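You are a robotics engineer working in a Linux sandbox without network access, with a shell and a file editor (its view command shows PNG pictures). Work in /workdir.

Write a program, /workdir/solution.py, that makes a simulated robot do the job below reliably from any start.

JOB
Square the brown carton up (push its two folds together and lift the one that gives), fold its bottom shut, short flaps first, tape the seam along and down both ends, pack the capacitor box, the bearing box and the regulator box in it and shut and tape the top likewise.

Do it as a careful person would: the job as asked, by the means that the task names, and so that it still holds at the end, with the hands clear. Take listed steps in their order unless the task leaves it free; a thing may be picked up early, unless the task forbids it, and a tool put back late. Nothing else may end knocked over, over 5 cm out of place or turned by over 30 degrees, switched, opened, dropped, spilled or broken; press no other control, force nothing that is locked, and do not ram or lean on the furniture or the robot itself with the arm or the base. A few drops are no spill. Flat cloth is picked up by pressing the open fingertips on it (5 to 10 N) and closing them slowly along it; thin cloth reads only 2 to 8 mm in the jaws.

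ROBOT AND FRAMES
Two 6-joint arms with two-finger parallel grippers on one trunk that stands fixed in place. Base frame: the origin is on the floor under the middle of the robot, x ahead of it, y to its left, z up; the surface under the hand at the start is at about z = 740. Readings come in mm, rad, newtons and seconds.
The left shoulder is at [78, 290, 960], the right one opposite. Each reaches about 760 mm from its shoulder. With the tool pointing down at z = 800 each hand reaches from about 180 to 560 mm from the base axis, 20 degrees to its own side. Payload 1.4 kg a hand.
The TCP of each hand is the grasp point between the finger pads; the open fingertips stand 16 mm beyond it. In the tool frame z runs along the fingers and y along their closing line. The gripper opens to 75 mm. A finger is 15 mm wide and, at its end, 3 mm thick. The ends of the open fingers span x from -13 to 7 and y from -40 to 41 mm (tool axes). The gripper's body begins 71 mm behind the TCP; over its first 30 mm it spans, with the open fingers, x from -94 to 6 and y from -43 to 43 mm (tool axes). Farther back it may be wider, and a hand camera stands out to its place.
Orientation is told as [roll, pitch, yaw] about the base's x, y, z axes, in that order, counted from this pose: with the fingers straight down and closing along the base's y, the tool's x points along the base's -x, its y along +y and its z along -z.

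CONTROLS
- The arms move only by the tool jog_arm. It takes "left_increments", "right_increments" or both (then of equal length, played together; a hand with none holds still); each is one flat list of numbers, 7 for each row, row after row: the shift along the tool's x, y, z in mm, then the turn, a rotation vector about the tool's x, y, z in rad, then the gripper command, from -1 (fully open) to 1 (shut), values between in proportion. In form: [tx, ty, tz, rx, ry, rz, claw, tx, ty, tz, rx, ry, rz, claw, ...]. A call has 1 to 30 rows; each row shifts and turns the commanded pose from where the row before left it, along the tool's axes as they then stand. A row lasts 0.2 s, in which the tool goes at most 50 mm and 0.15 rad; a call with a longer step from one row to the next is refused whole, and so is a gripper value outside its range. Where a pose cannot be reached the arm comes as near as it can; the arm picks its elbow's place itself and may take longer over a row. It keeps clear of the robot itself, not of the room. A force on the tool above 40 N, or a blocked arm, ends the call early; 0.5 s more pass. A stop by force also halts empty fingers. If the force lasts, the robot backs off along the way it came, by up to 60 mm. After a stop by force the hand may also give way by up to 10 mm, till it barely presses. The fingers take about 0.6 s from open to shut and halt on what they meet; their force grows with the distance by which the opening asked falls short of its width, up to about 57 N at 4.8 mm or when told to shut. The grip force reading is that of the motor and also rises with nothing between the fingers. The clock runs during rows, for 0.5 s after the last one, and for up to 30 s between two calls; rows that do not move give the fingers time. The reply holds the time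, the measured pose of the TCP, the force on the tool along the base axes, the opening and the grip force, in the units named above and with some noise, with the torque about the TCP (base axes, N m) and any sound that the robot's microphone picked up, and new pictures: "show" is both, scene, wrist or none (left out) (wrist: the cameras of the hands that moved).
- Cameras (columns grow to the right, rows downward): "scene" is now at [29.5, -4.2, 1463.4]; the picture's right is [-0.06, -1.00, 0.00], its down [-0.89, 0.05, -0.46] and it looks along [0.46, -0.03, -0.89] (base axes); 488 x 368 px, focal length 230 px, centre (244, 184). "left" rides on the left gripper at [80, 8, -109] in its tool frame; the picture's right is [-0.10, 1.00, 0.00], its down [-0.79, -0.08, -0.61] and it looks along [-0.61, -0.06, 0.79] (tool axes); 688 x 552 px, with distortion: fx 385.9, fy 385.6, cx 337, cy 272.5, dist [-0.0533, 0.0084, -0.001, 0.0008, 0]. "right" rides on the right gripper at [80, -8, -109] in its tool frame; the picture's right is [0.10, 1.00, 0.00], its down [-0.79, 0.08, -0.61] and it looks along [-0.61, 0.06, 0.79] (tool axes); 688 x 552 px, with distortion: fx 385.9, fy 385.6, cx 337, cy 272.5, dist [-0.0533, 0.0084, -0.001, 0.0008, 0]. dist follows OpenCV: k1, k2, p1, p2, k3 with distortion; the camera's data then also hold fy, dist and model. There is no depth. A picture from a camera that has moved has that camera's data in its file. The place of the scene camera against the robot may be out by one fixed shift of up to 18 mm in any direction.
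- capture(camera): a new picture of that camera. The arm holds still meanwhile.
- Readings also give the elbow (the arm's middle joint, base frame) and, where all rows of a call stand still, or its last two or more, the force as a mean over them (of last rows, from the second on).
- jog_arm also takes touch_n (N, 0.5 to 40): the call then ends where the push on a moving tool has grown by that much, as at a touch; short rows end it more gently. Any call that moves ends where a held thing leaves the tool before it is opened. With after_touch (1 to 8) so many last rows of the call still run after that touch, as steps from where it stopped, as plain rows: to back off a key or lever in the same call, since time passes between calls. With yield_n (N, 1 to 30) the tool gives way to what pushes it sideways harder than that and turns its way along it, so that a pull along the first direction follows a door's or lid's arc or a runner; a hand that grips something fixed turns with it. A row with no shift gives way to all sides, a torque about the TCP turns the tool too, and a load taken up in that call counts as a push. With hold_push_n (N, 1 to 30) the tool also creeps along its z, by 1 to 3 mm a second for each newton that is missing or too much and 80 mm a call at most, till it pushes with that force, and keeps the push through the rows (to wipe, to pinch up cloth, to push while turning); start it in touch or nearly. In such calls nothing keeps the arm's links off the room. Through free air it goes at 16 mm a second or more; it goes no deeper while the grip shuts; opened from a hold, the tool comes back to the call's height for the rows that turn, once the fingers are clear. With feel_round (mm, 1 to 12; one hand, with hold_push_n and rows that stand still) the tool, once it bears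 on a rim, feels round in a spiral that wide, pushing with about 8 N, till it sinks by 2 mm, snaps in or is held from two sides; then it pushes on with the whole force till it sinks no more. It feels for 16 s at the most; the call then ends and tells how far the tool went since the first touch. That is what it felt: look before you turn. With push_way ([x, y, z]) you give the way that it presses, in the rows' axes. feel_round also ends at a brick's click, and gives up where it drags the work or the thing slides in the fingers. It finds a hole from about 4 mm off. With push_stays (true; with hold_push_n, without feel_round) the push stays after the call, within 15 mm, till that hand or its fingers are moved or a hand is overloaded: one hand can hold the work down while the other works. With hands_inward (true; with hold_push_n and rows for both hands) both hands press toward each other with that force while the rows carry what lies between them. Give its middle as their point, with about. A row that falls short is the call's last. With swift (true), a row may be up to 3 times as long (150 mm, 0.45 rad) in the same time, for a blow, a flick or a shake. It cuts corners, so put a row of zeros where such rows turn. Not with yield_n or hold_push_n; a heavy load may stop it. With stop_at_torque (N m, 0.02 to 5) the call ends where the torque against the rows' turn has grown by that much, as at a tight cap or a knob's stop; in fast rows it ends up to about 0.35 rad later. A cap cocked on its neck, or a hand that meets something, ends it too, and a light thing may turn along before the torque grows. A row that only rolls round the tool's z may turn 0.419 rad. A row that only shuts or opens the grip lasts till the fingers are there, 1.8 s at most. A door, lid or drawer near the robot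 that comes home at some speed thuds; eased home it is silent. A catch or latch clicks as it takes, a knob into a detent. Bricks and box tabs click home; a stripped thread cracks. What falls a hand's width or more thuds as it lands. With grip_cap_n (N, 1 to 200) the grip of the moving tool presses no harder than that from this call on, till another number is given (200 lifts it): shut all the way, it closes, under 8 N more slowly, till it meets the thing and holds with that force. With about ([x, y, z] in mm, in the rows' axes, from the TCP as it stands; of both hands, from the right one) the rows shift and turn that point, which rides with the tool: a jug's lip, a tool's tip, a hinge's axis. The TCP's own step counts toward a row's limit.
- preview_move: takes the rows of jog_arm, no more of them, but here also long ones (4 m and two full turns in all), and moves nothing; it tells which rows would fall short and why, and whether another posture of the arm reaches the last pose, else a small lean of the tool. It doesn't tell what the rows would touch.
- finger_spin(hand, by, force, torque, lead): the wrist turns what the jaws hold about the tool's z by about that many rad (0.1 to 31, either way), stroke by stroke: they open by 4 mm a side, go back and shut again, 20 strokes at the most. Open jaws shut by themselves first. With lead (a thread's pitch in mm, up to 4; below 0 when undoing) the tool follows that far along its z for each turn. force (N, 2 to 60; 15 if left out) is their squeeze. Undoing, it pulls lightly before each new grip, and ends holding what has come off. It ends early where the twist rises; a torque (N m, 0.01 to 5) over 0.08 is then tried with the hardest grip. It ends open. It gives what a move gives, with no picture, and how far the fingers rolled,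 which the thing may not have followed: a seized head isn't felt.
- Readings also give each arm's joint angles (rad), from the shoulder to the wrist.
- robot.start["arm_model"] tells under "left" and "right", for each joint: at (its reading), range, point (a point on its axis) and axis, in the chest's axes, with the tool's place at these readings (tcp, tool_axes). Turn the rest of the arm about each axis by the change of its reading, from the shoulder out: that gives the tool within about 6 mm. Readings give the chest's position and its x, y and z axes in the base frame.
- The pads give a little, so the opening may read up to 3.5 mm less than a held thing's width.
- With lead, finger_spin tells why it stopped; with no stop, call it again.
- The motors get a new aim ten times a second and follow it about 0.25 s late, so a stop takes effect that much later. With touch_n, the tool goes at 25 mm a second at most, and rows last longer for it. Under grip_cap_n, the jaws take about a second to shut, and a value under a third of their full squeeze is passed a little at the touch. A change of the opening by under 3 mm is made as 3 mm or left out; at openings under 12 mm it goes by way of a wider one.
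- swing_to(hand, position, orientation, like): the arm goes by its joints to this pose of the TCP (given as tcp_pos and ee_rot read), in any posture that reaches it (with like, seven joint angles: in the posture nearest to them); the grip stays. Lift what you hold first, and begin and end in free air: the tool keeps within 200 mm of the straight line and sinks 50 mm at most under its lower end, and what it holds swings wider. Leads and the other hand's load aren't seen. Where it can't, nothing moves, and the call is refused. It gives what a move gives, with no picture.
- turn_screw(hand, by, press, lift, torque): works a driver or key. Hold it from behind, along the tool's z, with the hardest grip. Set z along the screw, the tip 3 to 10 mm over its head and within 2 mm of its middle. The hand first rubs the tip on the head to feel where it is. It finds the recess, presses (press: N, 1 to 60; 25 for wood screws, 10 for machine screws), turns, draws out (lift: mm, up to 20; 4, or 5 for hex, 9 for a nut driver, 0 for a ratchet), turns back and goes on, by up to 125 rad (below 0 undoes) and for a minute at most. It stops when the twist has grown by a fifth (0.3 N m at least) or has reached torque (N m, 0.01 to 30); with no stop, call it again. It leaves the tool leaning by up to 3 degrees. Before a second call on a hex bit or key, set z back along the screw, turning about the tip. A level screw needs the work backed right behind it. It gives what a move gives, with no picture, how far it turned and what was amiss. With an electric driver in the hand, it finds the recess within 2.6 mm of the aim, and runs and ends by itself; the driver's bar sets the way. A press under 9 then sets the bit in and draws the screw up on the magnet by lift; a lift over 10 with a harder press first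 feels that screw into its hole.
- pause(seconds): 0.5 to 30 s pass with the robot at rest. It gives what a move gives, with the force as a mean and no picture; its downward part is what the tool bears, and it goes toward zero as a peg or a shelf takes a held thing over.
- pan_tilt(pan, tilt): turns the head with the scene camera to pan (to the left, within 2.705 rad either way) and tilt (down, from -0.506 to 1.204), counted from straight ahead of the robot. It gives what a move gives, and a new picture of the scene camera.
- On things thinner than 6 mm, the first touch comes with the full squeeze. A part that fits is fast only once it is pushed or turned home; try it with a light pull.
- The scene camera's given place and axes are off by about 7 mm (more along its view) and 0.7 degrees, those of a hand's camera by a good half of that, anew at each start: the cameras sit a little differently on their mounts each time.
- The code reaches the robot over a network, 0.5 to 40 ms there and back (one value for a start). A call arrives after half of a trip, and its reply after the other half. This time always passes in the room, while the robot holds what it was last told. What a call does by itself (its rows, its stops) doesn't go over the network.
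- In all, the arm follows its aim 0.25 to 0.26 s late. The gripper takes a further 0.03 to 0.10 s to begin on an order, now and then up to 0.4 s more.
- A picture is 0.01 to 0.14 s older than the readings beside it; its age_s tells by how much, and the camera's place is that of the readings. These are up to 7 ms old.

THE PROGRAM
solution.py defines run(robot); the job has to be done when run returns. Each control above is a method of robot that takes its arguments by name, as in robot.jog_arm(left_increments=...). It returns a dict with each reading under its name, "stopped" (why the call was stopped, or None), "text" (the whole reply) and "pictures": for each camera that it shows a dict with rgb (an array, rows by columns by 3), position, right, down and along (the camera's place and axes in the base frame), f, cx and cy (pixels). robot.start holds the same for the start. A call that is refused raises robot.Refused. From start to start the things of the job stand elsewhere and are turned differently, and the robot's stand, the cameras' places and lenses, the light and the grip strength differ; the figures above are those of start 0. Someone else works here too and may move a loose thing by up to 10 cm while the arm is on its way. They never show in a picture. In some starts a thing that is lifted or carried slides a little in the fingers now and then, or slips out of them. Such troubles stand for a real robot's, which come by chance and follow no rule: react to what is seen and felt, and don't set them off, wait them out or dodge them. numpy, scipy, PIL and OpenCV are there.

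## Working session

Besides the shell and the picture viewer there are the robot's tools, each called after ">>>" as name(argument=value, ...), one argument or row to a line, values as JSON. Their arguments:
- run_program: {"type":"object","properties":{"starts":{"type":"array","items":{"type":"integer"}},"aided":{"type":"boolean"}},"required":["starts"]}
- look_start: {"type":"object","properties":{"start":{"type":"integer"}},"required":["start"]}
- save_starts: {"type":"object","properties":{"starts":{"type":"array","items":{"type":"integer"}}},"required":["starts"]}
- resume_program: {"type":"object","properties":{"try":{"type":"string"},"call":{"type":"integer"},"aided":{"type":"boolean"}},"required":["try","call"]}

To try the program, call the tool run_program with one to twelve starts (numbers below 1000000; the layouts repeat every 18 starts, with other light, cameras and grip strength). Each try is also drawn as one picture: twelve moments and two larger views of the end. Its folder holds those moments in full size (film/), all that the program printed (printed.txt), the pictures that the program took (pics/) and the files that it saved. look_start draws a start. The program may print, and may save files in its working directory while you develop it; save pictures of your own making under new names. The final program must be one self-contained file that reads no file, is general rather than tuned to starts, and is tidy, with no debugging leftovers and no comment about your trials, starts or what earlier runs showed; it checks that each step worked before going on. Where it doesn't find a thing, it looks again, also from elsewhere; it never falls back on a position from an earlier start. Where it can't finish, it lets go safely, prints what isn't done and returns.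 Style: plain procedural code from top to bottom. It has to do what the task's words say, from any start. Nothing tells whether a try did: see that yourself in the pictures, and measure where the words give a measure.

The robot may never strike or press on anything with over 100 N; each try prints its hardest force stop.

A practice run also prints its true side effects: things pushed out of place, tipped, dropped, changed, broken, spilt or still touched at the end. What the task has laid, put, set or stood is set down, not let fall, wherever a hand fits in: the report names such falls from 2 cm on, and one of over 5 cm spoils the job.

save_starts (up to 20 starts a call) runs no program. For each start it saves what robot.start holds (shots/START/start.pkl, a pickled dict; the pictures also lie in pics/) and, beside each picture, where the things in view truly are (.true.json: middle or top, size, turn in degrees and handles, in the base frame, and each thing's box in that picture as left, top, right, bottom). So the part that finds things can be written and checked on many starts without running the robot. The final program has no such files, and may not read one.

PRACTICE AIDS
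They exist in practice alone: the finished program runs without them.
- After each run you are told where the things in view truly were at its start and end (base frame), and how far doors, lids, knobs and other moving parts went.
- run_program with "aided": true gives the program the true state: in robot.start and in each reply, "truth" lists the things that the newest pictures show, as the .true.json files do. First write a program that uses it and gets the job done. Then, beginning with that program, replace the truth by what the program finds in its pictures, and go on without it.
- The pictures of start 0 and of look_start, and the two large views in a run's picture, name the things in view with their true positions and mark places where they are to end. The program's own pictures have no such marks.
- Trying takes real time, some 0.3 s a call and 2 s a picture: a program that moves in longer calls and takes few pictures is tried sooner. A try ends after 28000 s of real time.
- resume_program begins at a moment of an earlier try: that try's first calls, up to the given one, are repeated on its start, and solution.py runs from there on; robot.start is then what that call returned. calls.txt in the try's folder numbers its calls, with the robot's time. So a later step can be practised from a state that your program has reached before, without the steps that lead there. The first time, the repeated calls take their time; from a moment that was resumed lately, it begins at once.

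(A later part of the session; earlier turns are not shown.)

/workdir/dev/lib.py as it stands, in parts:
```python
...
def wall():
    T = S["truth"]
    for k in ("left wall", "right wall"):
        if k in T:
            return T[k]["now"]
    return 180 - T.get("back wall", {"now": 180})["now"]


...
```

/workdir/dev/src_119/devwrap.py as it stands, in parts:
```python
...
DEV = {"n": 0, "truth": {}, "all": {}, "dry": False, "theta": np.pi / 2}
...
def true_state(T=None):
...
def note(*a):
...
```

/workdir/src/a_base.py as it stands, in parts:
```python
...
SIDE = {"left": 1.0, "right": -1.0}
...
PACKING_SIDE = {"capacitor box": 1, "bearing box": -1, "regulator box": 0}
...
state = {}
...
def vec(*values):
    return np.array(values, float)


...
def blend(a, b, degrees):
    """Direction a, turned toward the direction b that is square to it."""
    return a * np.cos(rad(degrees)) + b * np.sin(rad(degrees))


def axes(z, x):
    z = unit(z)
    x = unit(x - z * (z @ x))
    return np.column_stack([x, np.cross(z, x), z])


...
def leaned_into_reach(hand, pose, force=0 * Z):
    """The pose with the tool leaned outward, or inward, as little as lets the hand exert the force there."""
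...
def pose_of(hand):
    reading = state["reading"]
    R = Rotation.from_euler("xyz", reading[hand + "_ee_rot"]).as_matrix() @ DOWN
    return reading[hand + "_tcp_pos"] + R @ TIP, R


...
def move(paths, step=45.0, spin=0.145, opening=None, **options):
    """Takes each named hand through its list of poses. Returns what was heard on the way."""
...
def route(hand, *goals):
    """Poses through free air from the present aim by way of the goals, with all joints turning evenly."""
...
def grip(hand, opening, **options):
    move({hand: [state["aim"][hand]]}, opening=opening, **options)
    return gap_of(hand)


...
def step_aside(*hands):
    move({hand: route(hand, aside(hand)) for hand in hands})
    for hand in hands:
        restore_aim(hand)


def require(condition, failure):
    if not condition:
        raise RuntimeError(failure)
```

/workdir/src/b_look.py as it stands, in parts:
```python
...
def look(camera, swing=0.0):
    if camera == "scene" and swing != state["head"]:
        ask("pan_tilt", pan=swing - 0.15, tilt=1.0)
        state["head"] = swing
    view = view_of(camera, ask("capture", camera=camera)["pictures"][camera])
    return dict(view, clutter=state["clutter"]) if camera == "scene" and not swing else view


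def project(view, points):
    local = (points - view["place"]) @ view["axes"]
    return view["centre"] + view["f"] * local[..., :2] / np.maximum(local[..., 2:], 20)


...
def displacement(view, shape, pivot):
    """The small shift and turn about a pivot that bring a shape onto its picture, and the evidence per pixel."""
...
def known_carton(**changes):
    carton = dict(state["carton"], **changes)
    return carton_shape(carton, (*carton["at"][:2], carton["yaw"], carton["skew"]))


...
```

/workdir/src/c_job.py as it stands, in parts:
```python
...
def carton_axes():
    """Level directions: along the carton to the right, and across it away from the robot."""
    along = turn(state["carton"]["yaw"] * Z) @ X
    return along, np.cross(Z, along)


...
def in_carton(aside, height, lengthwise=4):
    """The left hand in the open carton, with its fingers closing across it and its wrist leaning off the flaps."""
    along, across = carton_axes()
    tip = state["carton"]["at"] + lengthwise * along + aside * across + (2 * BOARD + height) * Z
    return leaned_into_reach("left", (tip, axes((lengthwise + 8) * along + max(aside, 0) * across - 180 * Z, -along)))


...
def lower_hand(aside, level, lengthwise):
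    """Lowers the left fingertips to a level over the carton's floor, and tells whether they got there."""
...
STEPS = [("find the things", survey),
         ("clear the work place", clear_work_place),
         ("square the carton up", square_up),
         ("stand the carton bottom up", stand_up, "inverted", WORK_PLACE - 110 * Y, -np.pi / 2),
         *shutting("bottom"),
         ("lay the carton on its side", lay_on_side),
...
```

```bash
cd /workdir/src; ./sub c_job.py <<'E'
def push_to_wall(side, edge, lengthwise):
    """Goes down beside a box's inner edge and opens the fingers, so that it slides up to its wall."""
    lower_hand(side * (edge - 14), 0, lengthwise)
===>
def push_to_wall(side, beside, lengthwise):
    """Goes down beside a box and opens the fingers, so that it slides up to its wall. They come up again open."""
    require(any(lower_hand(beside + shift, 6, lengthwise) for shift in (-5, -12, 2, -19, 9)),
            "the fingers find no way down between the boxes")
=====
    note("spread")
    grip("left", 0)
===>
    note("spread")
    move({"left": [in_carton(0, 70)]}, step=20, opening=50)
=====
        push_to_wall(PACKING_SIDE[name], edges[PACKING_SIDE[name]], np.clip(outlines[name][:, 0].mean() - 15, -8, 12))
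===>
        side, lengthwise = PACKING_SIDE[name], np.clip(outlines[name][:, 0].mean() - 15, -8, 12)
        push_to_wall(side, side * (edges[side] - min(14, sum(edges.values()) / 2)), lengthwise)
E
./mk 2>&1 | tail -1
```

```text
dry end 513 calls 900 s 
```

```bash
cd /workdir/src; cat > ../dev/inspect_ends.py <<'E'
def inspect():
    along=carton_axes()[0]; at=state['carton']['at']
    move({h: route(h,*(leaned_into_reach(h,(at-s*215*along+z*Z,axes(blend(-Z,s*along,22),-s*along-.3*X))) for z in (200,110))) for h,s in SIDE.items()},opening=75)
    if not DEV['dry']:
        look('scene'); T=true_state()
        for h,s in SIDE.items():
            v=look(h); sh=known_carton(); tip=pose_of(h)[0]; d,t,_=displacement(v,sh,tip)
            P=vec(*[at-s*113.5*along+u*carton_axes()[1]+z*Z for z in np.arange(125,-15,-1) for u in range(-90,90)])
            m=project(v,tip+d+(P-tip)@t.T).astype(np.float32).reshape(140,180,2)
            cv2.imwrite(f'end_{h}.png',(cv2.remap(v['rgb'],m,None,cv2.INTER_LINEAR)[:,:,::-1]*190).clip(0,255))
    step_aside('left','right')
STEPS.append(('inspect',inspect))
E
EXTRA=../dev/inspect_ends.py ./mk 2>&1 | tail -2 | cut -c1-200
```

```text
lay the tape gun down after the top/upr {'guncarton': (30, 497, 'right')}
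dry end 515 calls 908 s 
```

>>> run_program(
  starts=[117,119,124,127,136,137,138,139,140,141,142,143],
  aided=true,
)

```text
start 117: the program ran to its end; ended at 883 s after 604 calls; force stops 0; side effects: none; picture: runs/124_start117/film.png
truly, at the start (base frame, mm): brown carton middle [476.0, -199.0, 742.0], turned -76.0 degrees; capacitor box middle [268.0, -6.0, 758.0], turned -163.0 degrees; brown carton inside top [433.0, -210.0, 818.0], turned -76.0 degrees; bearing box middle [277.0, -84.0, 754.0], turned -130.0 degrees; regulator box middle [531.0, 12.0, 762.0], turned -88.0 degrees; brown carton left bottom flap middle [385.0, -186.0, 748.0], turned to 0.0 degrees (shut 90.0, open 0.0); brown carton front bottom flap middle [390.0, -221.0, 742.0], turned to 0.0 degrees (shut 90.0, open 0.0); brown carton back bottom flap middle [428.0, -366.0, 751.0], turned to 0.0 degrees (shut 90.0, open 0.0); brown carton left wall middle [467.0, -165.0, 748.0], turned to 2.0 degrees (shut 90.0, open 0.0); brown carton back wall middle [514.0, -344.0, 751.0], turned to 178.0 degrees (shut 90.0, open 0.0); brown carton left top flap middle [550.0, -144.0, 748.0], turned to 0.0 degrees (shut 90.0, open 0.0); brown carton front top flap middle [562.0, -177.0, 742.0], turned to 0.0 degrees (shut 90.0, open 0.0); brown carton back top flap middle [600.0, -322.0, 751.0], turned to 0.0 degrees (shut 90.0, open 0.0)
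truly, at the end (base frame, mm): brown carton middle [512.0, -64.0, 792.0], turned -89.0 degrees; red tape gun middle [368.0, -669.0, 769.0], turned 17.0 degrees; brown carton left wall middle [433.0, 43.0, 792.0], turned to 87.4 degrees (shut 90.0, open 0.0); brown carton left top flap middle [435.0, 5.0, 837.0], turned to 93.8 degrees (shut 90.0, open 0.0)
truly, parts that move: brown carton left bottom flap turns from 90 (shut) to 0 (open) degrees: 0 at the start, 0 to 172 on the way, 89.7 at the end; brown carton front bottom flap turns from 90 (shut) to 0 (open) degrees: 0 at the start, -6.5 to 90.4 on the way, 90 at the end; brown carton back bottom flap turns from 90 (shut) to 0 (open) degrees: 0 at the start, -4.3 to 90.3 on the way, 90 at the end; brown carton left wall turns from 90 (shut) to 0 (open) degrees: 2 at the start, 2 to 135 on the way, 87.4 at the end; brown carton back wall turns from 90 (shut) to 0 (open) degrees: 178 at the start, 45 to 178 on the way, 92.6 at the end; brown carton left top flap turns from 90 (shut) to 0 (open) degrees: 0 at the start, -1.1 to 172 on the way, 93.8 at the end; brown carton front top flap turns from 90 (shut) to 0 (open) degrees: 0 at the start, -5.1 to 90.4 on the way, 90.4 at the end; brown carton back top flap turns from 90 (shut) to 0 (open) degrees: 0 at the start, -5.9 to 90.4 on the way, 90.3 at the end
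[ WARN:0@971.715] global loadsave.cpp:1063 imwrite_ Unsupported depth image for selected encoder is fallbacked to CV_8U.

start 119: the program ran to its end; ended at 1042 s after 690 calls; force stops 0; side effects: none; picture: runs/124_start119/film.png
truly, at the start (base frame, mm): brown carton middle [340.0, -143.0, 742.0], turned -88.0 degrees; capacitor box middle [232.0, 101.0, 758.0], turned -39.0 degrees; brown carton inside top [296.0, -145.0, 818.0], turned -88.0 degrees; bearing box middle [504.0, 117.0, 754.0], turned 130.0 degrees; regulator box middle [437.0, 233.0, 762.0], turned -48.0 degrees; brown carton back wall middle [346.0, -293.0, 751.0], turned to 178.0 degrees (shut 90.0, open 0.0); brown carton left wall middle [339.0, -108.0, 748.0], turned to 2.0 degrees (shut 90.0, open 0.0); brown carton front bottom flap middle [251.0, -147.0, 742.0], turned to 0.0 degrees (shut 90.0, open 0.0); brown carton back bottom flap middle [258.0, -297.0, 751.0], turned to 0.0 degrees (shut 90.0, open 0.0); brown carton left bottom flap middle [254.0, -112.0, 748.0], turned to 0.0 degrees (shut 90.0, open 0.0); brown carton front top flap middle [429.0, -140.0, 742.0], turned to 0.0 degrees (shut 90.0, open 0.0); brown carton back top flap middle [435.0, -289.0, 751.0], turned to 0.0 degrees (shut 90.0, open 0.0); brown carton left top flap middle [423.0, -105.0, 748.0], turned to 0.0 degrees (shut 90.0, open 0.0); carton leaflet middle [710.0, -177.0, 873.0], turned -77.0 degrees; red tape gun middle [367.0, -548.0, 769.0], turned 3.0 degrees
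truly, at the end (base frame, mm): brown carton middle [499.0, -60.0, 792.0], turned -86.0 degrees; red tape gun middle [363.0, -555.0, 769.0], turned -1.0 degrees; brown carton left wall middle [415.0, 43.0, 792.0], turned to 87.4 degrees (shut 90.0, open 0.0); brown carton left top flap middle [419.0, 6.0, 836.0], turned to 95.3 degrees (shut 90.0, open 0.0)
truly, parts that move: brown carton back wall turns from 90 (shut) to 0 (open) degrees: 178 at the start, 45 to 178 on the way, 92.6 at the end; brown carton left wall turns from 90 (shut) to 0 (open) degrees: 2 at the start, 2 to 135 on the way, 87.4 at the end; brown carton front bottom flap turns from 90 (shut) to 0 (open) degrees: 0 at the start, -5.9 to 90.3 on the way, 90 at the end; brown carton back bottom flap turns from 90 (shut) to 0 (open) degrees: 0 at the start, -4.5 to 90.3 on the way, 90 at the end; brown carton left bottom flap turns from 90 (shut) to 0 (open) degrees: 0 at the start, 0 to 172 on the way, 89.9 at the end; brown carton front top flap turns from 90 (shut) to 0 (open) degrees: 0 at the start, -6.4 to 90.4 on the way, 90.4 at the end; brown carton back top flap turns from 90 (shut) to 0 (open) degrees: 0 at the start, -5 to 88 on the way, 88 at the end; brown carton left top flap turns from 90 (shut) to 0 (open) degrees: 0 at the start, 0 to 172 on the way, 95.3 at the end
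[ WARN:0@1084.198] global loadsave.cpp:1063 imwrite_ Unsupported depth image for selected encoder is fallbacked to CV_8U.

start 124: the program ran to its end; ended at 873 s after 591 calls; force stops 0; side effects: none; picture: runs/124_start124/film.png
truly, at the start (base frame, mm): brown carton middle [375.0, -67.0, 742.0], turned -87.0 degrees; capacitor box middle [365.0, 196.0, 758.0], turned -130.0 degrees; brown carton inside top [330.0, -69.0, 818.0], turned -87.0 degrees; bearing box middle [471.0, 190.0, 754.0], turned 100.0 degrees; regulator box middle [423.0, 92.0, 762.0], turned 172.0 degrees; brown carton front bottom flap middle [286.0, -72.0, 742.0], turned to 0.0 degrees (shut 90.0, open 0.0); brown carton left bottom flap middle [288.0, -36.0, 748.0], turned to 0.0 degrees (shut 90.0, open 0.0); brown carton left wall middle [373.0, -32.0, 748.0], turned to 2.0 degrees (shut 90.0, open 0.0); brown carton back bottom flap middle [293.0, -221.0, 751.0], turned to 0.0 degrees (shut 90.0, open 0.0); brown carton back wall middle [382.0, -217.0, 751.0], turned to 178.0 degrees (shut 90.0, open 0.0); brown carton front top flap middle [463.0, -63.0, 742.0], turned to 0.0 degrees (shut 90.0, open 0.0); brown carton left top flap middle [458.0, -28.0, 748.0], turned to 0.0 degrees (shut 90.0, open 0.0); brown carton back top flap middle [471.0, -213.0, 751.0], turned to 0.0 degrees (shut 90.0, open 0.0); red tape gun middle [374.0, -470.0, 769.0], turned 10.0 degrees
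truly, at the end (base frame, mm): brown carton middle [510.0, -76.0, 792.0], turned -91.0 degrees; red tape gun middle [373.0, -462.0, 769.0], turned 10.0 degrees; brown carton left wall middle [435.0, 35.0, 792.0], turned to 87.8 degrees (shut 90.0, open 0.0)
truly, parts that move: brown carton front bottom flap turns from 90 (shut) to 0 (open) degrees: 0 at the start, -11.6 to 90.3 on the way, 90 at the end; brown carton left bottom flap turns from 90 (shut) to 0 (open) degrees: 0 at the start, 0 to 168.9 on the way, 89.7 at the end; brown carton left wall turns from 90 (shut) to 0 (open) degrees: 2 at the start, 2 to 135 on the way, 87.8 at the end; brown carton back bottom flap turns from 90 (shut) to 0 (open) degrees: 0 at the start, -4.8 to 90.3 on the way, 90 at the end; brown carton back wall turns from 90 (shut) to 0 (open) degrees: 178 at the start, 45 to 178 on the way, 92.2 at the end; brown carton front top flap turns from 90 (shut) to 0 (open) degrees: 0 at the start, -3.9 to 90.4 on the way, 90.3 at the end; brown carton left top flap turns from 90 (shut) to 0 (open) degrees: 0 at the start, -2.6 to 164.8 on the way, 90.8 at the end; brown carton back top flap turns from 90 (shut) to 0 (open) degrees: 0 at the start, -7.5 to 90.4 on the way, 90.4 at the end
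[ WARN:0@970.526] global loadsave.cpp:1063 imwrite_ Unsupported depth image for selected encoder is fallbacked to CV_8U.

start 127: the program ran to its end; ended at 1182 s after 775 calls; force stops 0; side effects: none; picture: runs/124_start127/film.png
truly, at the start (base frame, mm): brown carton middle [445.0, -152.0, 742.0], turned -88.0 degrees; capacitor box middle [353.0, 257.0, 758.0], turned 151.0 degrees; brown carton inside top [401.0, -153.0, 818.0], turned -88.0 degrees; bearing box middle [486.0, 185.0, 754.0], turned -122.0 degrees; regulator box middle [378.0, 42.0, 762.0], turned 155.0 degrees; brown carton front bottom flap middle [356.0, -155.0, 742.0], turned to 0.0 degrees (shut 90.0, open 0.0); brown carton back bottom flap middle [361.0, -304.0, 751.0], turned to 0.0 degrees (shut 90.0, open 0.0); brown carton left bottom flap middle [359.0, -119.0, 748.0], turned to 0.0 degrees (shut 90.0, open 0.0); brown carton back wall middle [450.0, -301.0, 751.0], turned to 178.0 degrees (shut 90.0, open 0.0); brown carton left wall middle [444.0, -116.0, 748.0], turned to 2.0 degrees (shut 90.0, open 0.0); brown carton front top flap middle [534.0, -149.0, 742.0], turned to 0.0 degrees (shut 90.0, open 0.0); brown carton back top flap middle [539.0, -298.0, 751.0], turned to 0.0 degrees (shut 90.0, open 0.0); brown carton left top flap middle [529.0, -114.0, 748.0], turned to 0.0 degrees (shut 90.0, open 0.0); red tape gun middle [467.0, -522.0, 769.0], turned 9.0 degrees
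truly, at the end (base frame, mm): brown carton middle [518.0, -75.0, 792.0], turned -91.0 degrees; red tape gun middle [471.0, -527.0, 769.0], turned 11.0 degrees; brown carton left wall middle [442.0, 34.0, 792.0], turned to 87.4 degrees (shut 90.0, open 0.0)
truly, parts that move: brown carton front bottom flap turns from 90 (shut) to 0 (open) degrees: 0 at the start, -7.8 to 90.4 on the way, 90 at the end; brown carton back bottom flap turns from 90 (shut) to 0 (open) degrees: 0 at the start, -6.2 to 90.5 on the way, 90 at the end; brown carton left bottom flap turns from 90 (shut) to 0 (open) degrees: 0 at the start, 0 to 171.4 on the way, 89.7 at the end; brown carton back wall turns from 90 (shut) to 0 (open) degrees: 178 at the start, 45 to 178 on the way, 92.6 at the end; brown carton left wall turns from 90 (shut) to 0 (open) degrees: 2 at the start, 2 to 135 on the way, 87.4 at the end; brown carton front top flap turns from 90 (shut) to 0 (open) degrees: 0 at the start, -5.1 to 90.4 on the way, 90.3 at the end; brown carton back top flap turns from 90 (shut) to 0 (open) degrees: 0 at the start, -5.6 to 90.5 on the way, 90.4 at the end; brown carton left top flap turns from 90 (shut) to 0 (open) degrees: 0 at the start, -1.5 to 172 on the way, 91 at the end
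[ WARN:0@1179.971] global loadsave.cpp:1063 imwrite_ Unsupported depth image for selected encoder is fallbacked to CV_8U.

start 136: the program ran to its end; ended at 870 s after 589 calls; force stops 0; side effects: none; picture: runs/124_start136/film.png
truly, at the start (base frame, mm): brown carton middle [290.0, -125.0, 742.0], turned -90.0 degrees; capacitor box middle [424.0, 26.0, 758.0], turned -12.0 degrees; brown carton inside top [245.0, -125.0, 818.0], turned -90.0 degrees; bearing box middle [283.0, 155.0, 754.0], turned -90.0 degrees; regulator box middle [427.0, 170.0, 762.0], turned -36.0 degrees; brown carton front top flap middle [379.0, -125.0, 742.0], turned to 0.0 degrees (shut 90.0, open 0.0); brown carton left top flap middle [375.0, -90.0, 748.0], turned to 0.0 degrees (shut 90.0, open 0.0); brown carton left wall middle [290.0, -90.0, 748.0], turned to 2.0 degrees (shut 90.0, open 0.0); brown carton back top flap middle [379.0, -275.0, 751.0], turned to 0.0 degrees (shut 90.0, open 0.0); brown carton back wall middle [290.0, -275.0, 751.0], turned to 178.0 degrees (shut 90.0, open 0.0); brown carton front bottom flap middle [201.0, -125.0, 742.0], turned to 0.0 degrees (shut 90.0, open 0.0); brown carton left bottom flap middle [205.0, -90.0, 748.0], turned to 0.0 degrees (shut 90.0, open 0.0); brown carton back bottom flap middle [201.0, -275.0, 751.0], turned to 0.0 degrees (shut 90.0, open 0.0); carton leaflet middle [669.0, -200.0, 873.0], turned -90.0 degrees; red tape gun middle [304.0, -566.0, 769.0], turned 10.0 degrees
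truly, at the end (base frame, mm): brown carton middle [510.0, -72.0, 792.0], turned -89.0 degrees; red tape gun middle [299.0, -567.0, 769.0], turned 14.0 degrees; brown carton left wall middle [431.0, 35.0, 792.0], turned to 87.4 degrees (shut 90.0, open 0.0)
truly, parts that move: brown carton front top flap turns from 90 (shut) to 0 (open) degrees: 0 at the start, -3.9 to 90.3 on the way, 90.3 at the end; brown carton left top flap turns from 90 (shut) to 0 (open) degrees: 0 at the start, 0 to 167.8 on the way, 90 at the end; brown carton left wall turns from 90 (shut) to 0 (open) degrees: 2 at the start, 2 to 135 on the way, 87.4 at the end; brown carton back top flap turns from 90 (shut) to 0 (open) degrees: 0 at the start, -8.6 to 90.3 on the way, 90.3 at the end; brown carton back wall turns from 90 (shut) to 0 (open) degrees: 178 at the start, 45 to 178 on the way, 92.6 at the end; brown carton front bottom flap turns from 90 (shut) to 0 (open) degrees: 0 at the start, -11.4 to 90.3 on the way, 90 at the end; brown carton left bottom flap turns from 90 (shut) to 0 (open) degrees: 0 at the start, 0 to 172 on the way, 89.7 at the end; brown carton back bottom flap turns from 90 (shut) to 0 (open) degrees: 0 at the start, -4.2 to 90.3 on the way, 90 at the end
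[ WARN:0@971.762] global loadsave.cpp:1063 imwrite_ Unsupported depth image for selected encoder is fallbacked to CV_8U.

start 137: the program ran to its end; ended at 1005 s after 668 calls; force stops 0; side effects: none; picture: runs/124_start137/film.png
truly, at the start (base frame, mm): brown carton middle [340.0, -143.0, 742.0], turned -88.0 degrees; capacitor box middle [232.0, 101.0, 758.0], turned -39.0 degrees; brown carton inside top [296.0, -145.0, 818.0], turned -88.0 degrees; bearing box middle [504.0, 117.0, 754.0], turned 130.0 degrees; regulator box middle [437.0, 233.0, 762.0], turned -48.0 degrees; brown carton front bottom flap middle [251.0, -147.0, 742.0], turned to 0.0 degrees (shut 90.0, open 0.0); brown carton left bottom flap middle [254.0, -112.0, 748.0], turned to 0.0 degrees (shut 90.0, open 0.0); brown carton left wall middle [339.0, -108.0, 748.0], turned to 2.0 degrees (shut 90.0, open 0.0); brown carton back bottom flap middle [258.0, -297.0, 751.0], turned to 0.0 degrees (shut 90.0, open 0.0); brown carton back wall middle [346.0, -293.0, 751.0], turned to 178.0 degrees (shut 90.0, open 0.0); brown carton left top flap middle [423.0, -105.0, 748.0], turned to 0.0 degrees (shut 90.0, open 0.0); brown carton front top flap middle [429.0, -140.0, 742.0], turned to 0.0 degrees (shut 90.0, open 0.0); brown carton back top flap middle [435.0, -289.0, 751.0], turned to 0.0 degrees (shut 90.0, open 0.0)
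truly, at the end (base frame, mm): brown carton middle [501.0, -60.0, 792.0], turned -86.0 degrees; red tape gun middle [364.0, -562.0, 769.0], turned -1.0 degrees; brown carton left wall middle [417.0, 44.0, 792.0], turned to 87.4 degrees (shut 90.0, open 0.0); brown carton left top flap middle [421.0, 6.0, 836.0], turned to 95.2 degrees (shut 90.0, open 0.0)
truly, parts that move: brown carton front bottom flap turns from 90 (shut) to 0 (open) degrees: 0 at the start, -4.9 to 90.4 on the way, 90 at the end; brown carton left bottom flap turns from 90 (shut) to 0 (open) degrees: 0 at the start, -0.2 to 172 on the way, 89.7 at the end; brown carton left wall turns from 90 (shut) to 0 (open) degrees: 2 at the start, 2 to 135 on the way, 87.4 at the end; brown carton back bottom flap turns from 90 (shut) to 0 (open) degrees: 0 at the start, -6.7 to 90.3 on the way, 90 at the end; brown carton back wall turns from 90 (shut) to 0 (open) degrees: 178 at the start, 45 to 178 on the way, 92.6 at the end; brown carton left top flap turns from 90 (shut) to 0 (open) degrees: 0 at the start, 0 to 172 on the way, 95.2 at the end; brown carton front top flap turns from 90 (shut) to 0 (open) degrees: 0 at the start, -6.6 to 90.5 on the way, 90.4 at the end; brown carton back top flap turns from 90 (shut) to 0 (open) degrees: 0 at the start, -3.1 to 90.4 on the way, 90.3 at the end
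[ WARN:0@1063.514] global loadsave.cpp:1063 imwrite_ Unsupported depth image for selected encoder is fallbacked to CV_8U.

start 138: the program ran to its end; ended at 938 s after 648 calls; force stops 0; side effects: none; picture: runs/124_start138/film.png
truly, at the start (base frame, mm): brown carton middle [437.0, -228.0, 742.0], turned -83.0 degrees; capacitor box middle [405.0, -35.0, 758.0], turned -55.0 degrees; brown carton inside top [393.0, -233.0, 818.0], turned -83.0 degrees; bearing box middle [550.0, -30.0, 754.0], turned -40.0 degrees; regulator box middle [605.0, 69.0, 762.0], turned -153.0 degrees; brown carton left bottom flap middle [349.0, -203.0, 748.0], turned to 0.0 degrees (shut 90.0, open 0.0); brown carton front bottom flap middle [349.0, -239.0, 742.0], turned to 0.0 degrees (shut 90.0, open 0.0); brown carton left wall middle [433.0, -193.0, 748.0], turned to 2.0 degrees (shut 90.0, open 0.0); brown carton back bottom flap middle [367.0, -387.0, 751.0], turned to 0.0 degrees (shut 90.0, open 0.0); brown carton back wall middle [455.0, -377.0, 751.0], turned to 178.0 degrees (shut 90.0, open 0.0); brown carton left top flap middle [517.0, -183.0, 748.0], turned to 0.0 degrees (shut 90.0, open 0.0); brown carton front top flap middle [525.0, -217.0, 742.0], turned to 0.0 degrees (shut 90.0, open 0.0); brown carton back top flap middle [543.0, -366.0, 751.0], turned to 0.0 degrees (shut 90.0, open 0.0)
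truly, at the end (base frame, mm): brown carton middle [514.0, -80.0, 792.0], turned -92.0 degrees; red tape gun middle [492.0, -641.0, 769.0], turned 6.0 degrees; brown carton left wall middle [442.0, 32.0, 792.0], turned to 87.4 degrees (shut 90.0, open 0.0)
truly, parts that move: brown carton left bottom flap turns from 90 (shut) to 0 (open) degrees: 0 at the start, 0 to 164.4 on the way, 89.7 at the end; brown carton front bottom flap turns from 90 (shut) to 0 (open) degrees: 0 at the start, -12.9 to 90.3 on the way, 90 at the end; brown carton left wall turns from 90 (shut) to 0 (open) degrees: 2 at the start, 2 to 133.5 on the way, 87.4 at the end; brown carton back bottom flap turns from 90 (shut) to 0 (open) degrees: 0 at the start, -5.7 to 90.3 on the way, 90 at the end; brown carton back wall turns from 90 (shut) to 0 (open) degrees: 178 at the start, 46.5 to 178 on the way, 92.6 at the end; brown carton left top flap turns from 90 (shut) to 0 (open) degrees: 0 at the start, -0.8 to 172 on the way, 91.3 at the end; brown carton front top flap turns from 90 (shut) to 0 (open) degrees: 0 at the start, -6 to 90.3 on the way, 90.2 at the end; brown carton back top flap turns from 90 (shut) to 0 (open) degrees: 0 at the start, -8.1 to 90.5 on the way, 90.4 at the end
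[ WARN:0@1003.364] global loadsave.cpp:1063 imwrite_ Unsupported depth image for selected encoder is fallbacked to CV_8U.

start 139: the program ran to its end; ended at 841 s after 569 calls; force stops 0; side effects: none; picture: runs/124_start139/film.png
truly, at the start (base frame, mm): brown carton middle [468.0, -87.0, 742.0], turned -102.0 degrees; capacitor box middle [257.0, 167.0, 758.0], turned -68.0 degrees; brown carton inside top [425.0, -78.0, 818.0], turned -102.0 degrees; bearing box middle [605.0, 115.0, 754.0], turned -73.0 degrees; regulator box middle [409.0, 190.0, 762.0], turned 120.0 degrees; brown carton left bottom flap middle [392.0, -35.0, 748.0], turned to 0.0 degrees (shut 90.0, open 0.0); brown carton front bottom flap middle [381.0, -69.0, 742.0], turned to 0.0 degrees (shut 90.0, open 0.0); brown carton back bottom flap middle [350.0, -215.0, 751.0], turned to 0.0 degrees (shut 90.0, open 0.0); brown carton left wall middle [475.0, -53.0, 748.0], turned to 2.0 degrees (shut 90.0, open 0.0); brown carton back wall middle [437.0, -234.0, 751.0], turned to 178.0 degrees (shut 90.0, open 0.0); brown carton left top flap middle [559.0, -70.0, 748.0], turned to 0.0 degrees (shut 90.0, open 0.0); brown carton front top flap middle [555.0, -106.0, 742.0], turned to 0.0 degrees (shut 90.0, open 0.0); brown carton back top flap middle [524.0, -252.0, 751.0], turned to 0.0 degrees (shut 90.0, open 0.0)
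truly, at the end (base frame, mm): brown carton middle [513.0, -64.0, 792.0], turned -87.0 degrees; red tape gun middle [413.0, -573.0, 769.0], turned 11.0 degrees; brown carton left wall middle [431.0, 42.0, 792.0], turned to 88.3 degrees (shut 90.0, open 0.0); brown carton left top flap middle [434.0, 4.0, 836.0], turned to 94.8 degrees (shut 90.0, open 0.0)
truly, parts that move: brown carton left bottom flap turns from 90 (shut) to 0 (open) degrees: 0 at the start, 0 to 172 on the way, 91.5 at the end; brown carton front bottom flap turns from 90 (shut) to 0 (open) degrees: 0 at the start, -4.9 to 90.5 on the way, 90.2 at the end; brown carton back bottom flap turns from 90 (shut) to 0 (open) degrees: 0 at the start, -5.9 to 90.4 on the way, 90.2 at the end; brown carton left wall turns from 90 (shut) to 0 (open) degrees: 2 at the start, 2 to 134.1 on the way, 88.3 at the end; brown carton back wall turns from 90 (shut) to 0 (open) degrees: 178 at the start, 45.9 to 178 on the way, 91.7 at the end; brown carton left top flap turns from 90 (shut) to 0 (open) degrees: 0 at the start, 0 to 172 on the way, 94.8 at the end; brown carton front top flap turns from 90 (shut) to 0 (open) degrees: 0 at the start, -4.8 to 90.5 on the way, 90.5 at the end; brown carton back top flap turns from 90 (shut) to 0 (open) degrees: 0 at the start, -3.4 to 90.5 on the way, 90.4 at the end
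[ WARN:0@912.651] global loadsave.cpp:1063 imwrite_ Unsupported depth image for selected encoder is fallbacked to CV_8U.

start 140: the program ran to its end; ended at 1181 s after 774 calls; force stops 0; side effects: none; picture: runs/124_start140/film.png
truly, at the start (base frame, mm): brown carton middle [417.0, -188.0, 742.0], turned -61.0 degrees; capacitor box middle [414.0, 105.0, 758.0], turned -90.0 degrees; brown carton inside top [378.0, -210.0, 818.0], turned -61.0 degrees; bearing box middle [513.0, 166.0, 754.0], turned 126.0 degrees; regulator box middle [618.0, -21.0, 762.0], turned -139.0 degrees; brown carton left bottom flap middle [325.0, -199.0, 748.0], turned to 0.0 degrees (shut 90.0, open 0.0); brown carton front bottom flap middle [339.0, -231.0, 742.0], turned to 0.0 degrees (shut 90.0, open 0.0); brown carton left wall middle [400.0, -157.0, 748.0], turned to 2.0 degrees (shut 90.0, open 0.0); brown carton back bottom flap middle [412.0, -362.0, 751.0], turned to 0.0 degrees (shut 90.0, open 0.0); brown carton back wall middle [489.0, -319.0, 751.0], turned to 178.0 degrees (shut 90.0, open 0.0); brown carton left top flap middle [474.0, -116.0, 748.0], turned to 0.0 degrees (shut 90.0, open 0.0); brown carton front top flap middle [495.0, -145.0, 742.0], turned to 0.0 degrees (shut 90.0, open 0.0); brown carton back top flap middle [567.0, -276.0, 751.0], turned to 0.0 degrees (shut 90.0, open 0.0)
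truly, at the end (base frame, mm): brown carton middle [507.0, -63.0, 792.0], turned -87.0 degrees; red tape gun middle [469.0, -628.0, 769.0], turned 1.0 degrees; brown carton left wall middle [424.0, 41.0, 792.0], turned to 87.4 degrees (shut 90.0, open 0.0); brown carton left top flap middle [428.0, 3.0, 836.0], turned to 94.3 degrees (shut 90.0, open 0.0)
truly, parts that move: brown carton left bottom flap turns from 90 (shut) to 0 (open) degrees: 0 at the start, 0 to 172 on the way, 89.7 at the end; brown carton front bottom flap turns from 90 (shut) to 0 (open) degrees: 0 at the start, -6.9 to 90.5 on the way, 90 at the end; brown carton left wall turns from 90 (shut) to 0 (open) degrees: 2 at the start, 2 to 135 on the way, 87.4 at the end; brown carton back bottom flap turns from 90 (shut) to 0 (open) degrees: 0 at the start, -4.1 to 90.5 on the way, 90 at the end; brown carton back wall turns from 90 (shut) to 0 (open) degrees: 178 at the start, 45 to 178 on the way, 92.6 at the end; brown carton left top flap turns from 90 (shut) to 0 (open) degrees: 0 at the start, 0 to 172 on the way, 94.3 at the end; brown carton front top flap turns from 90 (shut) to 0 (open) degrees: 0 at the start, -4.3 to 90.4 on the way, 90.4 at the end; brown carton back top flap turns from 90 (shut) to 0 (open) degrees: 0 at the start, -5.6 to 90.4 on the way, 90.4 at the end
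[ WARN:0@1184.134] global loadsave.cpp:1063 imwrite_ Unsupported depth image for selected encoder is fallbacked to CV_8U.

start 141: the program ran to its end; ended at 866 s after 595 calls; force stops 0; side effects: none; picture: runs/124_start141/film.png
truly, at the start (base frame, mm): brown carton middle [350.0, 5.0, 742.0], turned -85.0 degrees; capacitor box middle [532.0, 264.0, 758.0], turned 0.0 degrees; brown carton inside top [306.0, 2.0, 818.0], turned -85.0 degrees; bearing box middle [614.0, 100.0, 754.0], turned 90.0 degrees; regulator box middle [438.0, 223.0, 762.0], turned 109.0 degrees; brown carton back wall middle [362.0, -144.0, 751.0], turned to 178.0 degrees (shut 90.0, open 0.0); brown carton back bottom flap middle [274.0, -151.0, 751.0], turned to 0.0 degrees (shut 90.0, open 0.0); brown carton front bottom flap middle [262.0, -2.0, 742.0], turned to 0.0 degrees (shut 90.0, open 0.0); brown carton back top flap middle [451.0, -137.0, 751.0], turned to 0.0 degrees (shut 90.0, open 0.0); brown carton left wall middle [348.0, 40.0, 748.0], turned to 2.0 degrees (shut 90.0, open 0.0); brown carton left bottom flap middle [263.0, 33.0, 748.0], turned to 0.0 degrees (shut 90.0, open 0.0); brown carton front top flap middle [439.0, 12.0, 742.0], turned to 0.0 degrees (shut 90.0, open 0.0); brown carton left top flap middle [432.0, 47.0, 748.0], turned to 0.0 degrees (shut 90.0, open 0.0)
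truly, at the end (base frame, mm): brown carton middle [510.0, -64.0, 792.0], turned -87.0 degrees; red tape gun middle [531.0, -495.0, 769.0], turned 26.0 degrees; brown carton left wall middle [428.0, 41.0, 792.0], turned to 87.4 degrees (shut 90.0, open 0.0); brown carton left top flap middle [432.0, 3.0, 836.0], turned to 94.6 degrees (shut 90.0, open 0.0)
truly, parts that move: brown carton back wall turns from 90 (shut) to 0 (open) degrees: 178 at the start, 45 to 178 on the way, 92.6 at the end; brown carton back bottom flap turns from 90 (shut) to 0 (open) degrees: 0 at the start, -5.5 to 90.4 on the way, 90.2 at the end; brown carton front bottom flap turns from 90 (shut) to 0 (open) degrees: 0 at the start, -7.3 to 90.4 on the way, 90 at the end; brown carton back top flap turns from 90 (shut) to 0 (open) degrees: 0 at the start, -4.7 to 90.4 on the way, 90.3 at the end; brown carton left wall turns from 90 (shut) to 0 (open) degrees: 2 at the start, 2 to 135 on the way, 87.4 at the end; brown carton left bottom flap turns from 90 (shut) to 0 (open) degrees: 0 at the start, 0 to 172 on the way, 89.7 at the end; brown carton front top flap turns from 90 (shut) to 0 (open) degrees: 0 at the start, -5.8 to 90.4 on the way, 90.4 at the end; brown carton left top flap turns from 90 (shut) to 0 (open) degrees: 0 at the start, 0 to 172 on the way, 94.6 at the end
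[ WARN:0@937.881] global loadsave.cpp:1063 imwrite_ Unsupported depth image for selected encoder is fallbacked to CV_8U.

start 142: the program ran to its end; ended at 831 s after 558 calls; force stops 0; side effects: none; picture: runs/124_start142/film.png
truly, at the start (base frame, mm): brown carton middle [375.0, -67.0, 742.0], turned -87.0 degrees; capacitor box middle [365.0, 196.0, 758.0], turned -130.0 degrees; brown carton inside top [330.0, -69.0, 818.0], turned -87.0 degrees; bearing box middle [471.0, 190.0, 754.0], turned 100.0 degrees; regulator box middle [423.0, 92.0, 762.0], turned 172.0 degrees; brown carton front bottom flap middle [286.0, -72.0, 742.0], turned to 0.0 degrees (shut 90.0, open 0.0); brown carton left bottom flap middle [288.0, -36.0, 748.0], turned to 0.0 degrees (shut 90.0, open 0.0); brown carton left wall middle [373.0, -32.0, 748.0], turned to 2.0 degrees (shut 90.0, open 0.0); brown carton back bottom flap middle [293.0, -221.0, 751.0], turned to 0.0 degrees (shut 90.0, open 0.0); brown carton back wall middle [382.0, -217.0, 751.0], turned to 178.0 degrees (shut 90.0, open 0.0); brown carton left top flap middle [458.0, -28.0, 748.0], turned to 0.0 degrees (shut 90.0, open 0.0); brown carton front top flap middle [463.0, -63.0, 742.0], turned to 0.0 degrees (shut 90.0, open 0.0); brown carton back top flap middle [471.0, -213.0, 751.0], turned to 0.0 degrees (shut 90.0, open 0.0); red tape gun middle [374.0, -470.0, 769.0], turned 10.0 degrees; carton leaflet middle [748.0, -53.0, 873.0], turned -87.0 degrees
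truly, at the end (base frame, mm): brown carton middle [514.0, -75.0, 792.0], turned -91.0 degrees; red tape gun middle [380.0, -468.0, 769.0], turned 11.0 degrees; brown carton left wall middle [438.0, 34.0, 792.0], turned to 87.4 degrees (shut 90.0, open 0.0)
truly, parts that move: brown carton front bottom flap turns from 90 (shut) to 0 (open) degrees: 0 at the start, -9 to 90.3 on the way, 90 at the end; brown carton left bottom flap turns from 90 (shut) to 0 (open) degrees: 0 at the start, 0 to 170.1 on the way, 89.7 at the end; brown carton left wall turns from 90 (shut) to 0 (open) degrees: 2 at the start, 2 to 135 on the way, 87.4 at the end; brown carton back bottom flap turns from 90 (shut) to 0 (open) degrees: 0 at the start, -5.8 to 90.3 on the way, 90 at the end; brown carton back wall turns from 90 (shut) to 0 (open) degrees: 178 at the start, 45 to 178 on the way, 92.6 at the end; brown carton left top flap turns from 90 (shut) to 0 (open) degrees: 0 at the start, -4.3 to 169 on the way, 90.1 at the end; brown carton front top flap turns from 90 (shut) to 0 (open) degrees: 0 at the start, -4.4 to 90.3 on the way, 90.3 at the end; brown carton back top flap turns from 90 (shut) to 0 (open) degrees: 0 at the start, -8.1 to 90.3 on the way, 90.3 at the end
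[ WARN:0@930.467] global loadsave.cpp:1063 imwrite_ Unsupported depth image for selected encoder is fallbacked to CV_8U.

start 143: the program ran to its end; ended at 835 s after 560 calls; force stops 0; side effects: none; picture: runs/124_start143/film.png
truly, at the start (base frame, mm): brown carton middle [290.0, -25.0, 742.0], turned -90.0 degrees; capacitor box middle [392.0, 158.0, 758.0], turned -68.0 degrees; brown carton inside top [245.0, -25.0, 818.0], turned -90.0 degrees; bearing box middle [414.0, 297.0, 754.0], turned 44.0 degrees; regulator box middle [501.0, 176.0, 762.0], turned 169.0 degrees; brown carton left wall middle [290.0, 10.0, 748.0], turned to 2.0 degrees (shut 90.0, open 0.0); brown carton left bottom flap middle [205.0, 10.0, 748.0], turned to 0.0 degrees (shut 90.0, open 0.0); brown carton front bottom flap middle [201.0, -25.0, 742.0], turned to 0.0 degrees (shut 90.0, open 0.0); brown carton back wall middle [290.0, -175.0, 751.0], turned to 178.0 degrees (shut 90.0, open 0.0); brown carton back bottom flap middle [201.0, -175.0, 751.0], turned to 0.0 degrees (shut 90.0, open 0.0); brown carton left top flap middle [375.0, 10.0, 748.0], turned to 0.0 degrees (shut 90.0, open 0.0); brown carton front top flap middle [379.0, -25.0, 742.0], turned to 0.0 degrees (shut 90.0, open 0.0); brown carton back top flap middle [379.0, -175.0, 751.0], turned to 0.0 degrees (shut 90.0, open 0.0); carton leaflet middle [669.0, -100.0, 873.0], turned -90.0 degrees
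truly, at the end (base frame, mm): brown carton middle [504.0, -63.0, 792.0], turned -87.0 degrees; red tape gun middle [305.0, -473.0, 769.0], turned 7.0 degrees; brown carton left wall middle [421.0, 41.0, 792.0], turned to 87.4 degrees (shut 90.0, open 0.0); brown carton left top flap middle [425.0, 3.0, 836.0], turned to 94.6 degrees (shut 90.0, open 0.0)
truly, parts that move: brown carton left wall turns from 90 (shut) to 0 (open) degrees: 2 at the start, 2 to 135 on the way, 87.4 at the end; brown carton left bottom flap turns from 90 (shut) to 0 (open) degrees: 0 at the start, 0 to 172 on the way, 93.1 at the end; brown carton front bottom flap turns from 90 (shut) to 0 (open) degrees: 0 at the start, -4.2 to 90.4 on the way, 90 at the end; brown carton back wall turns from 90 (shut) to 0 (open) degrees: 178 at the start, 45 to 178 on the way, 92.6 at the end; brown carton back bottom flap turns from 90 (shut) to 0 (open) degrees: 0 at the start, -6.5 to 90.4 on the way, 90 at the end; brown carton left top flap turns from 90 (shut) to 0 (open) degrees: 0 at the start, -1.5 to 172 on the way, 94.6 at the end; brown carton front top flap turns from 90 (shut) to 0 (open) degrees: 0 at the start, -6.2 to 90.4 on the way, 90.4 at the end; brown carton back top flap turns from 90 (shut) to 0 (open) degrees: 0 at the start, -3.6 to 90.2 on the way, 90.1 at the end
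[ WARN:0@909.455] global loadsave.cpp:1063 imwrite_ Unsupported depth image for selected encoder is fallbacked to CV_8U.
```

```bash
cd /workdir; ls runs | tail -15; ls runs/124_start117; wc -l src/*.py; cat src/mkfinal; cat dev/inspect_ends.py
```

```text
121_start131
122_start124
123_start130
124_start117
124_start119
124_start124
124_start127
124_start136
124_start137
124_start138
124_start139
124_start140
124_start141
124_start142
124_start143
c0002_scene.png
c0003_scene.png
c0005_scene.png
c0007_scene.png
c0009_scene.png
c0010_left.png
c0011_right.png
c0012_scene.png
c0013_scene.png
c0014_scene.png
c0015_scene.png
c0017_left.png
c0020_left.png
c0027_left.png
c0030_left.png
c0040_scene.png
c0042_left.png
c0045_left.png
c0052_left.png
c0055_left.png
c0062_scene.png
c0063_scene.png
c0066_scene.png
c0079_scene.png
c0080_scene.png
c0082_scene.png
c0090_scene.png
c0091_scene.png
c0093_scene.png
c0097_scene.png
c0099_right.png
c0101_right.png
c0116_scene.png
c0117_scene.png
c0119_scene.png
c0123_scene.png
c0125_right.png
c0127_right.png
c0152_scene.png
c0153_scene.png
c0155_scene.png
c0159_scene.png
c0161_left.png
c0181_scene.png
c0182_scene.png
c0184_right.png
c0191_scene.png
c0193_right.png
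c0199_scene.png
c0201_scene.png
c0210_scene.png
c0212_scene.png
c0221_scene.png
c0223_scene.png
c0224_left.png
c0232_scene.png
c0233_left.png
c0235_scene.png
c0258_scene.png
c0279_scene.png
c0280_scene.png
c0287_scene.png
c0288_scene.png
c0290_scene.png
c0294_scene.png
c0295_scene.png
c0297_scene.png
c0301_scene.png
c0302_scene.png
c0303_scene.png
c0305_scene.png
c0313_scene.png
c0314_scene.png
c0315_scene.png
c0317_scene.png
c0318_scene.png
c0320_left.png
c0323_left.png
c0327_scene.png
c0329_left.png
c0336_left.png
c0339_scene.png
c0340_scene.png
c0342_scene.png
c0344_scene.png
c0346_left.png
c0349_left.png
c0359_left.png
c0362_scene.png
c0364_left.png
c0367_left.png
c0371_scene.png
c0373_left.png
c0380_left.png
c0383_scene.png
c0384_scene.png
c0386_scene.png
c0388_scene.png
c0390_left.png
c0393_left.png
c0402_left.png
c0405_scene.png
c0407_left.png
c0410_left.png
c0414_scene.png
c0416_left.png
c0423_left.png
c0426_scene.png
c0428_scene.png
c0432_scene.png
c0434_right.png
c0454_scene.png
c0455_scene.png
c0457_scene.png
c0461_scene.png
c0463_left.png
c0483_scene.png
c0484_scene.png
c0486_right.png
c0492_scene.png
c0494_scene.png
c0503_scene.png
c0505_scene.png
c0514_scene.png
c0516_scene.png
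c0517_left.png
c0526_scene.png
c0527_left.png
c0529_scene.png
c0554_scene.png
c0574_scene.png
c0575_scene.png
c0582_scene.png
c0583_scene.png
c0585_scene.png
c0589_scene.png
c0590_scene.png
c0592_right.png
c0599_scene.png
c0601_scene.png
c0602_left.png
c0603_right.png
calls.txt
end_left.png
end_right.png
film
film.png
log.txt
pics
printed.txt
solution.py
states.pkl
   328 src/a_base.py
   429 src/b_look.py
  1013 src/c_job.py
    24 src/d_run.py
   196 src/devwrap.py
    84 src/dry.py
    13 src/ft.py
    11 src/util.py
    39 src/vt.py
  2137 total
#!/bin/bash
cd /workdir/src
cat a_base.py b_look.py c_job.py d_run.py | grep -v '^ *note(' | sed 's/except RuntimeError as trouble:  # noted/except RuntimeError:/' > ../solution.py
python3 -m pyflakes ../solution.py 2>/dev/null; python3 -c "import ast;ast.parse(open('/workdir/solution.py').read())"; grep -n "note(\|truth\|DEV" ../solution.py; wc ../solution.py
def inspect():
    along=carton_axes()[0]; at=state['carton']['at']
    move({h: route(h,*(leaned_into_reach(h,(at-s*215*along+z*Z,axes(blend(-Z,s*along,22),-s*along-.3*X))) for z in (200,110))) for h,s in SIDE.items()},opening=75)
    if not DEV['dry']:
        look('scene'); T=true_state()
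        for h,s in SIDE.items():
            v=look(h); sh=known_carton(); tip=pose_of(h)[0]; d,t,_=displacement(v,sh,tip)
            P=vec(*[at-s*113.5*along+u*carton_axes()[1]+z*Z for z in np.arange(125,-15,-1) for u in range(-90,90)])
            m=project(v,tip+d+(P-tip)@t.T).astype(np.float32).reshape(140,180,2)
            cv2.imwrite(f'end_{h}.png',(cv2.remap(v['rgb'],m,None,cv2.INTER_LINEAR)[:,:,::-1]*190).clip(0,255))
    step_aside('left','right')
STEPS.append(('inspect',inspect))
```

```bash
cd /workdir; python3 - <<E
import cv2,glob,numpy as np
ims=[]
for d in sorted(glob.glob('runs/124_start*')):
    for h in ('left','right'):
        im=cv2.imread(f'{d}/end_{h}.png')
        im=cv2.resize(im,None,fx=1.4,fy=1.4)
        cv2.putText(im,d[-3:]+h[0],(3,190),0,.5,(0,0,255),1)
        ims.append(im)
rows=[np.hstack(ims[i:i+6]) for i in range(0,24,6)]
cv2.imwrite('pics/s.png',np.vstack(rows))
E
```

```text
(no output)
```

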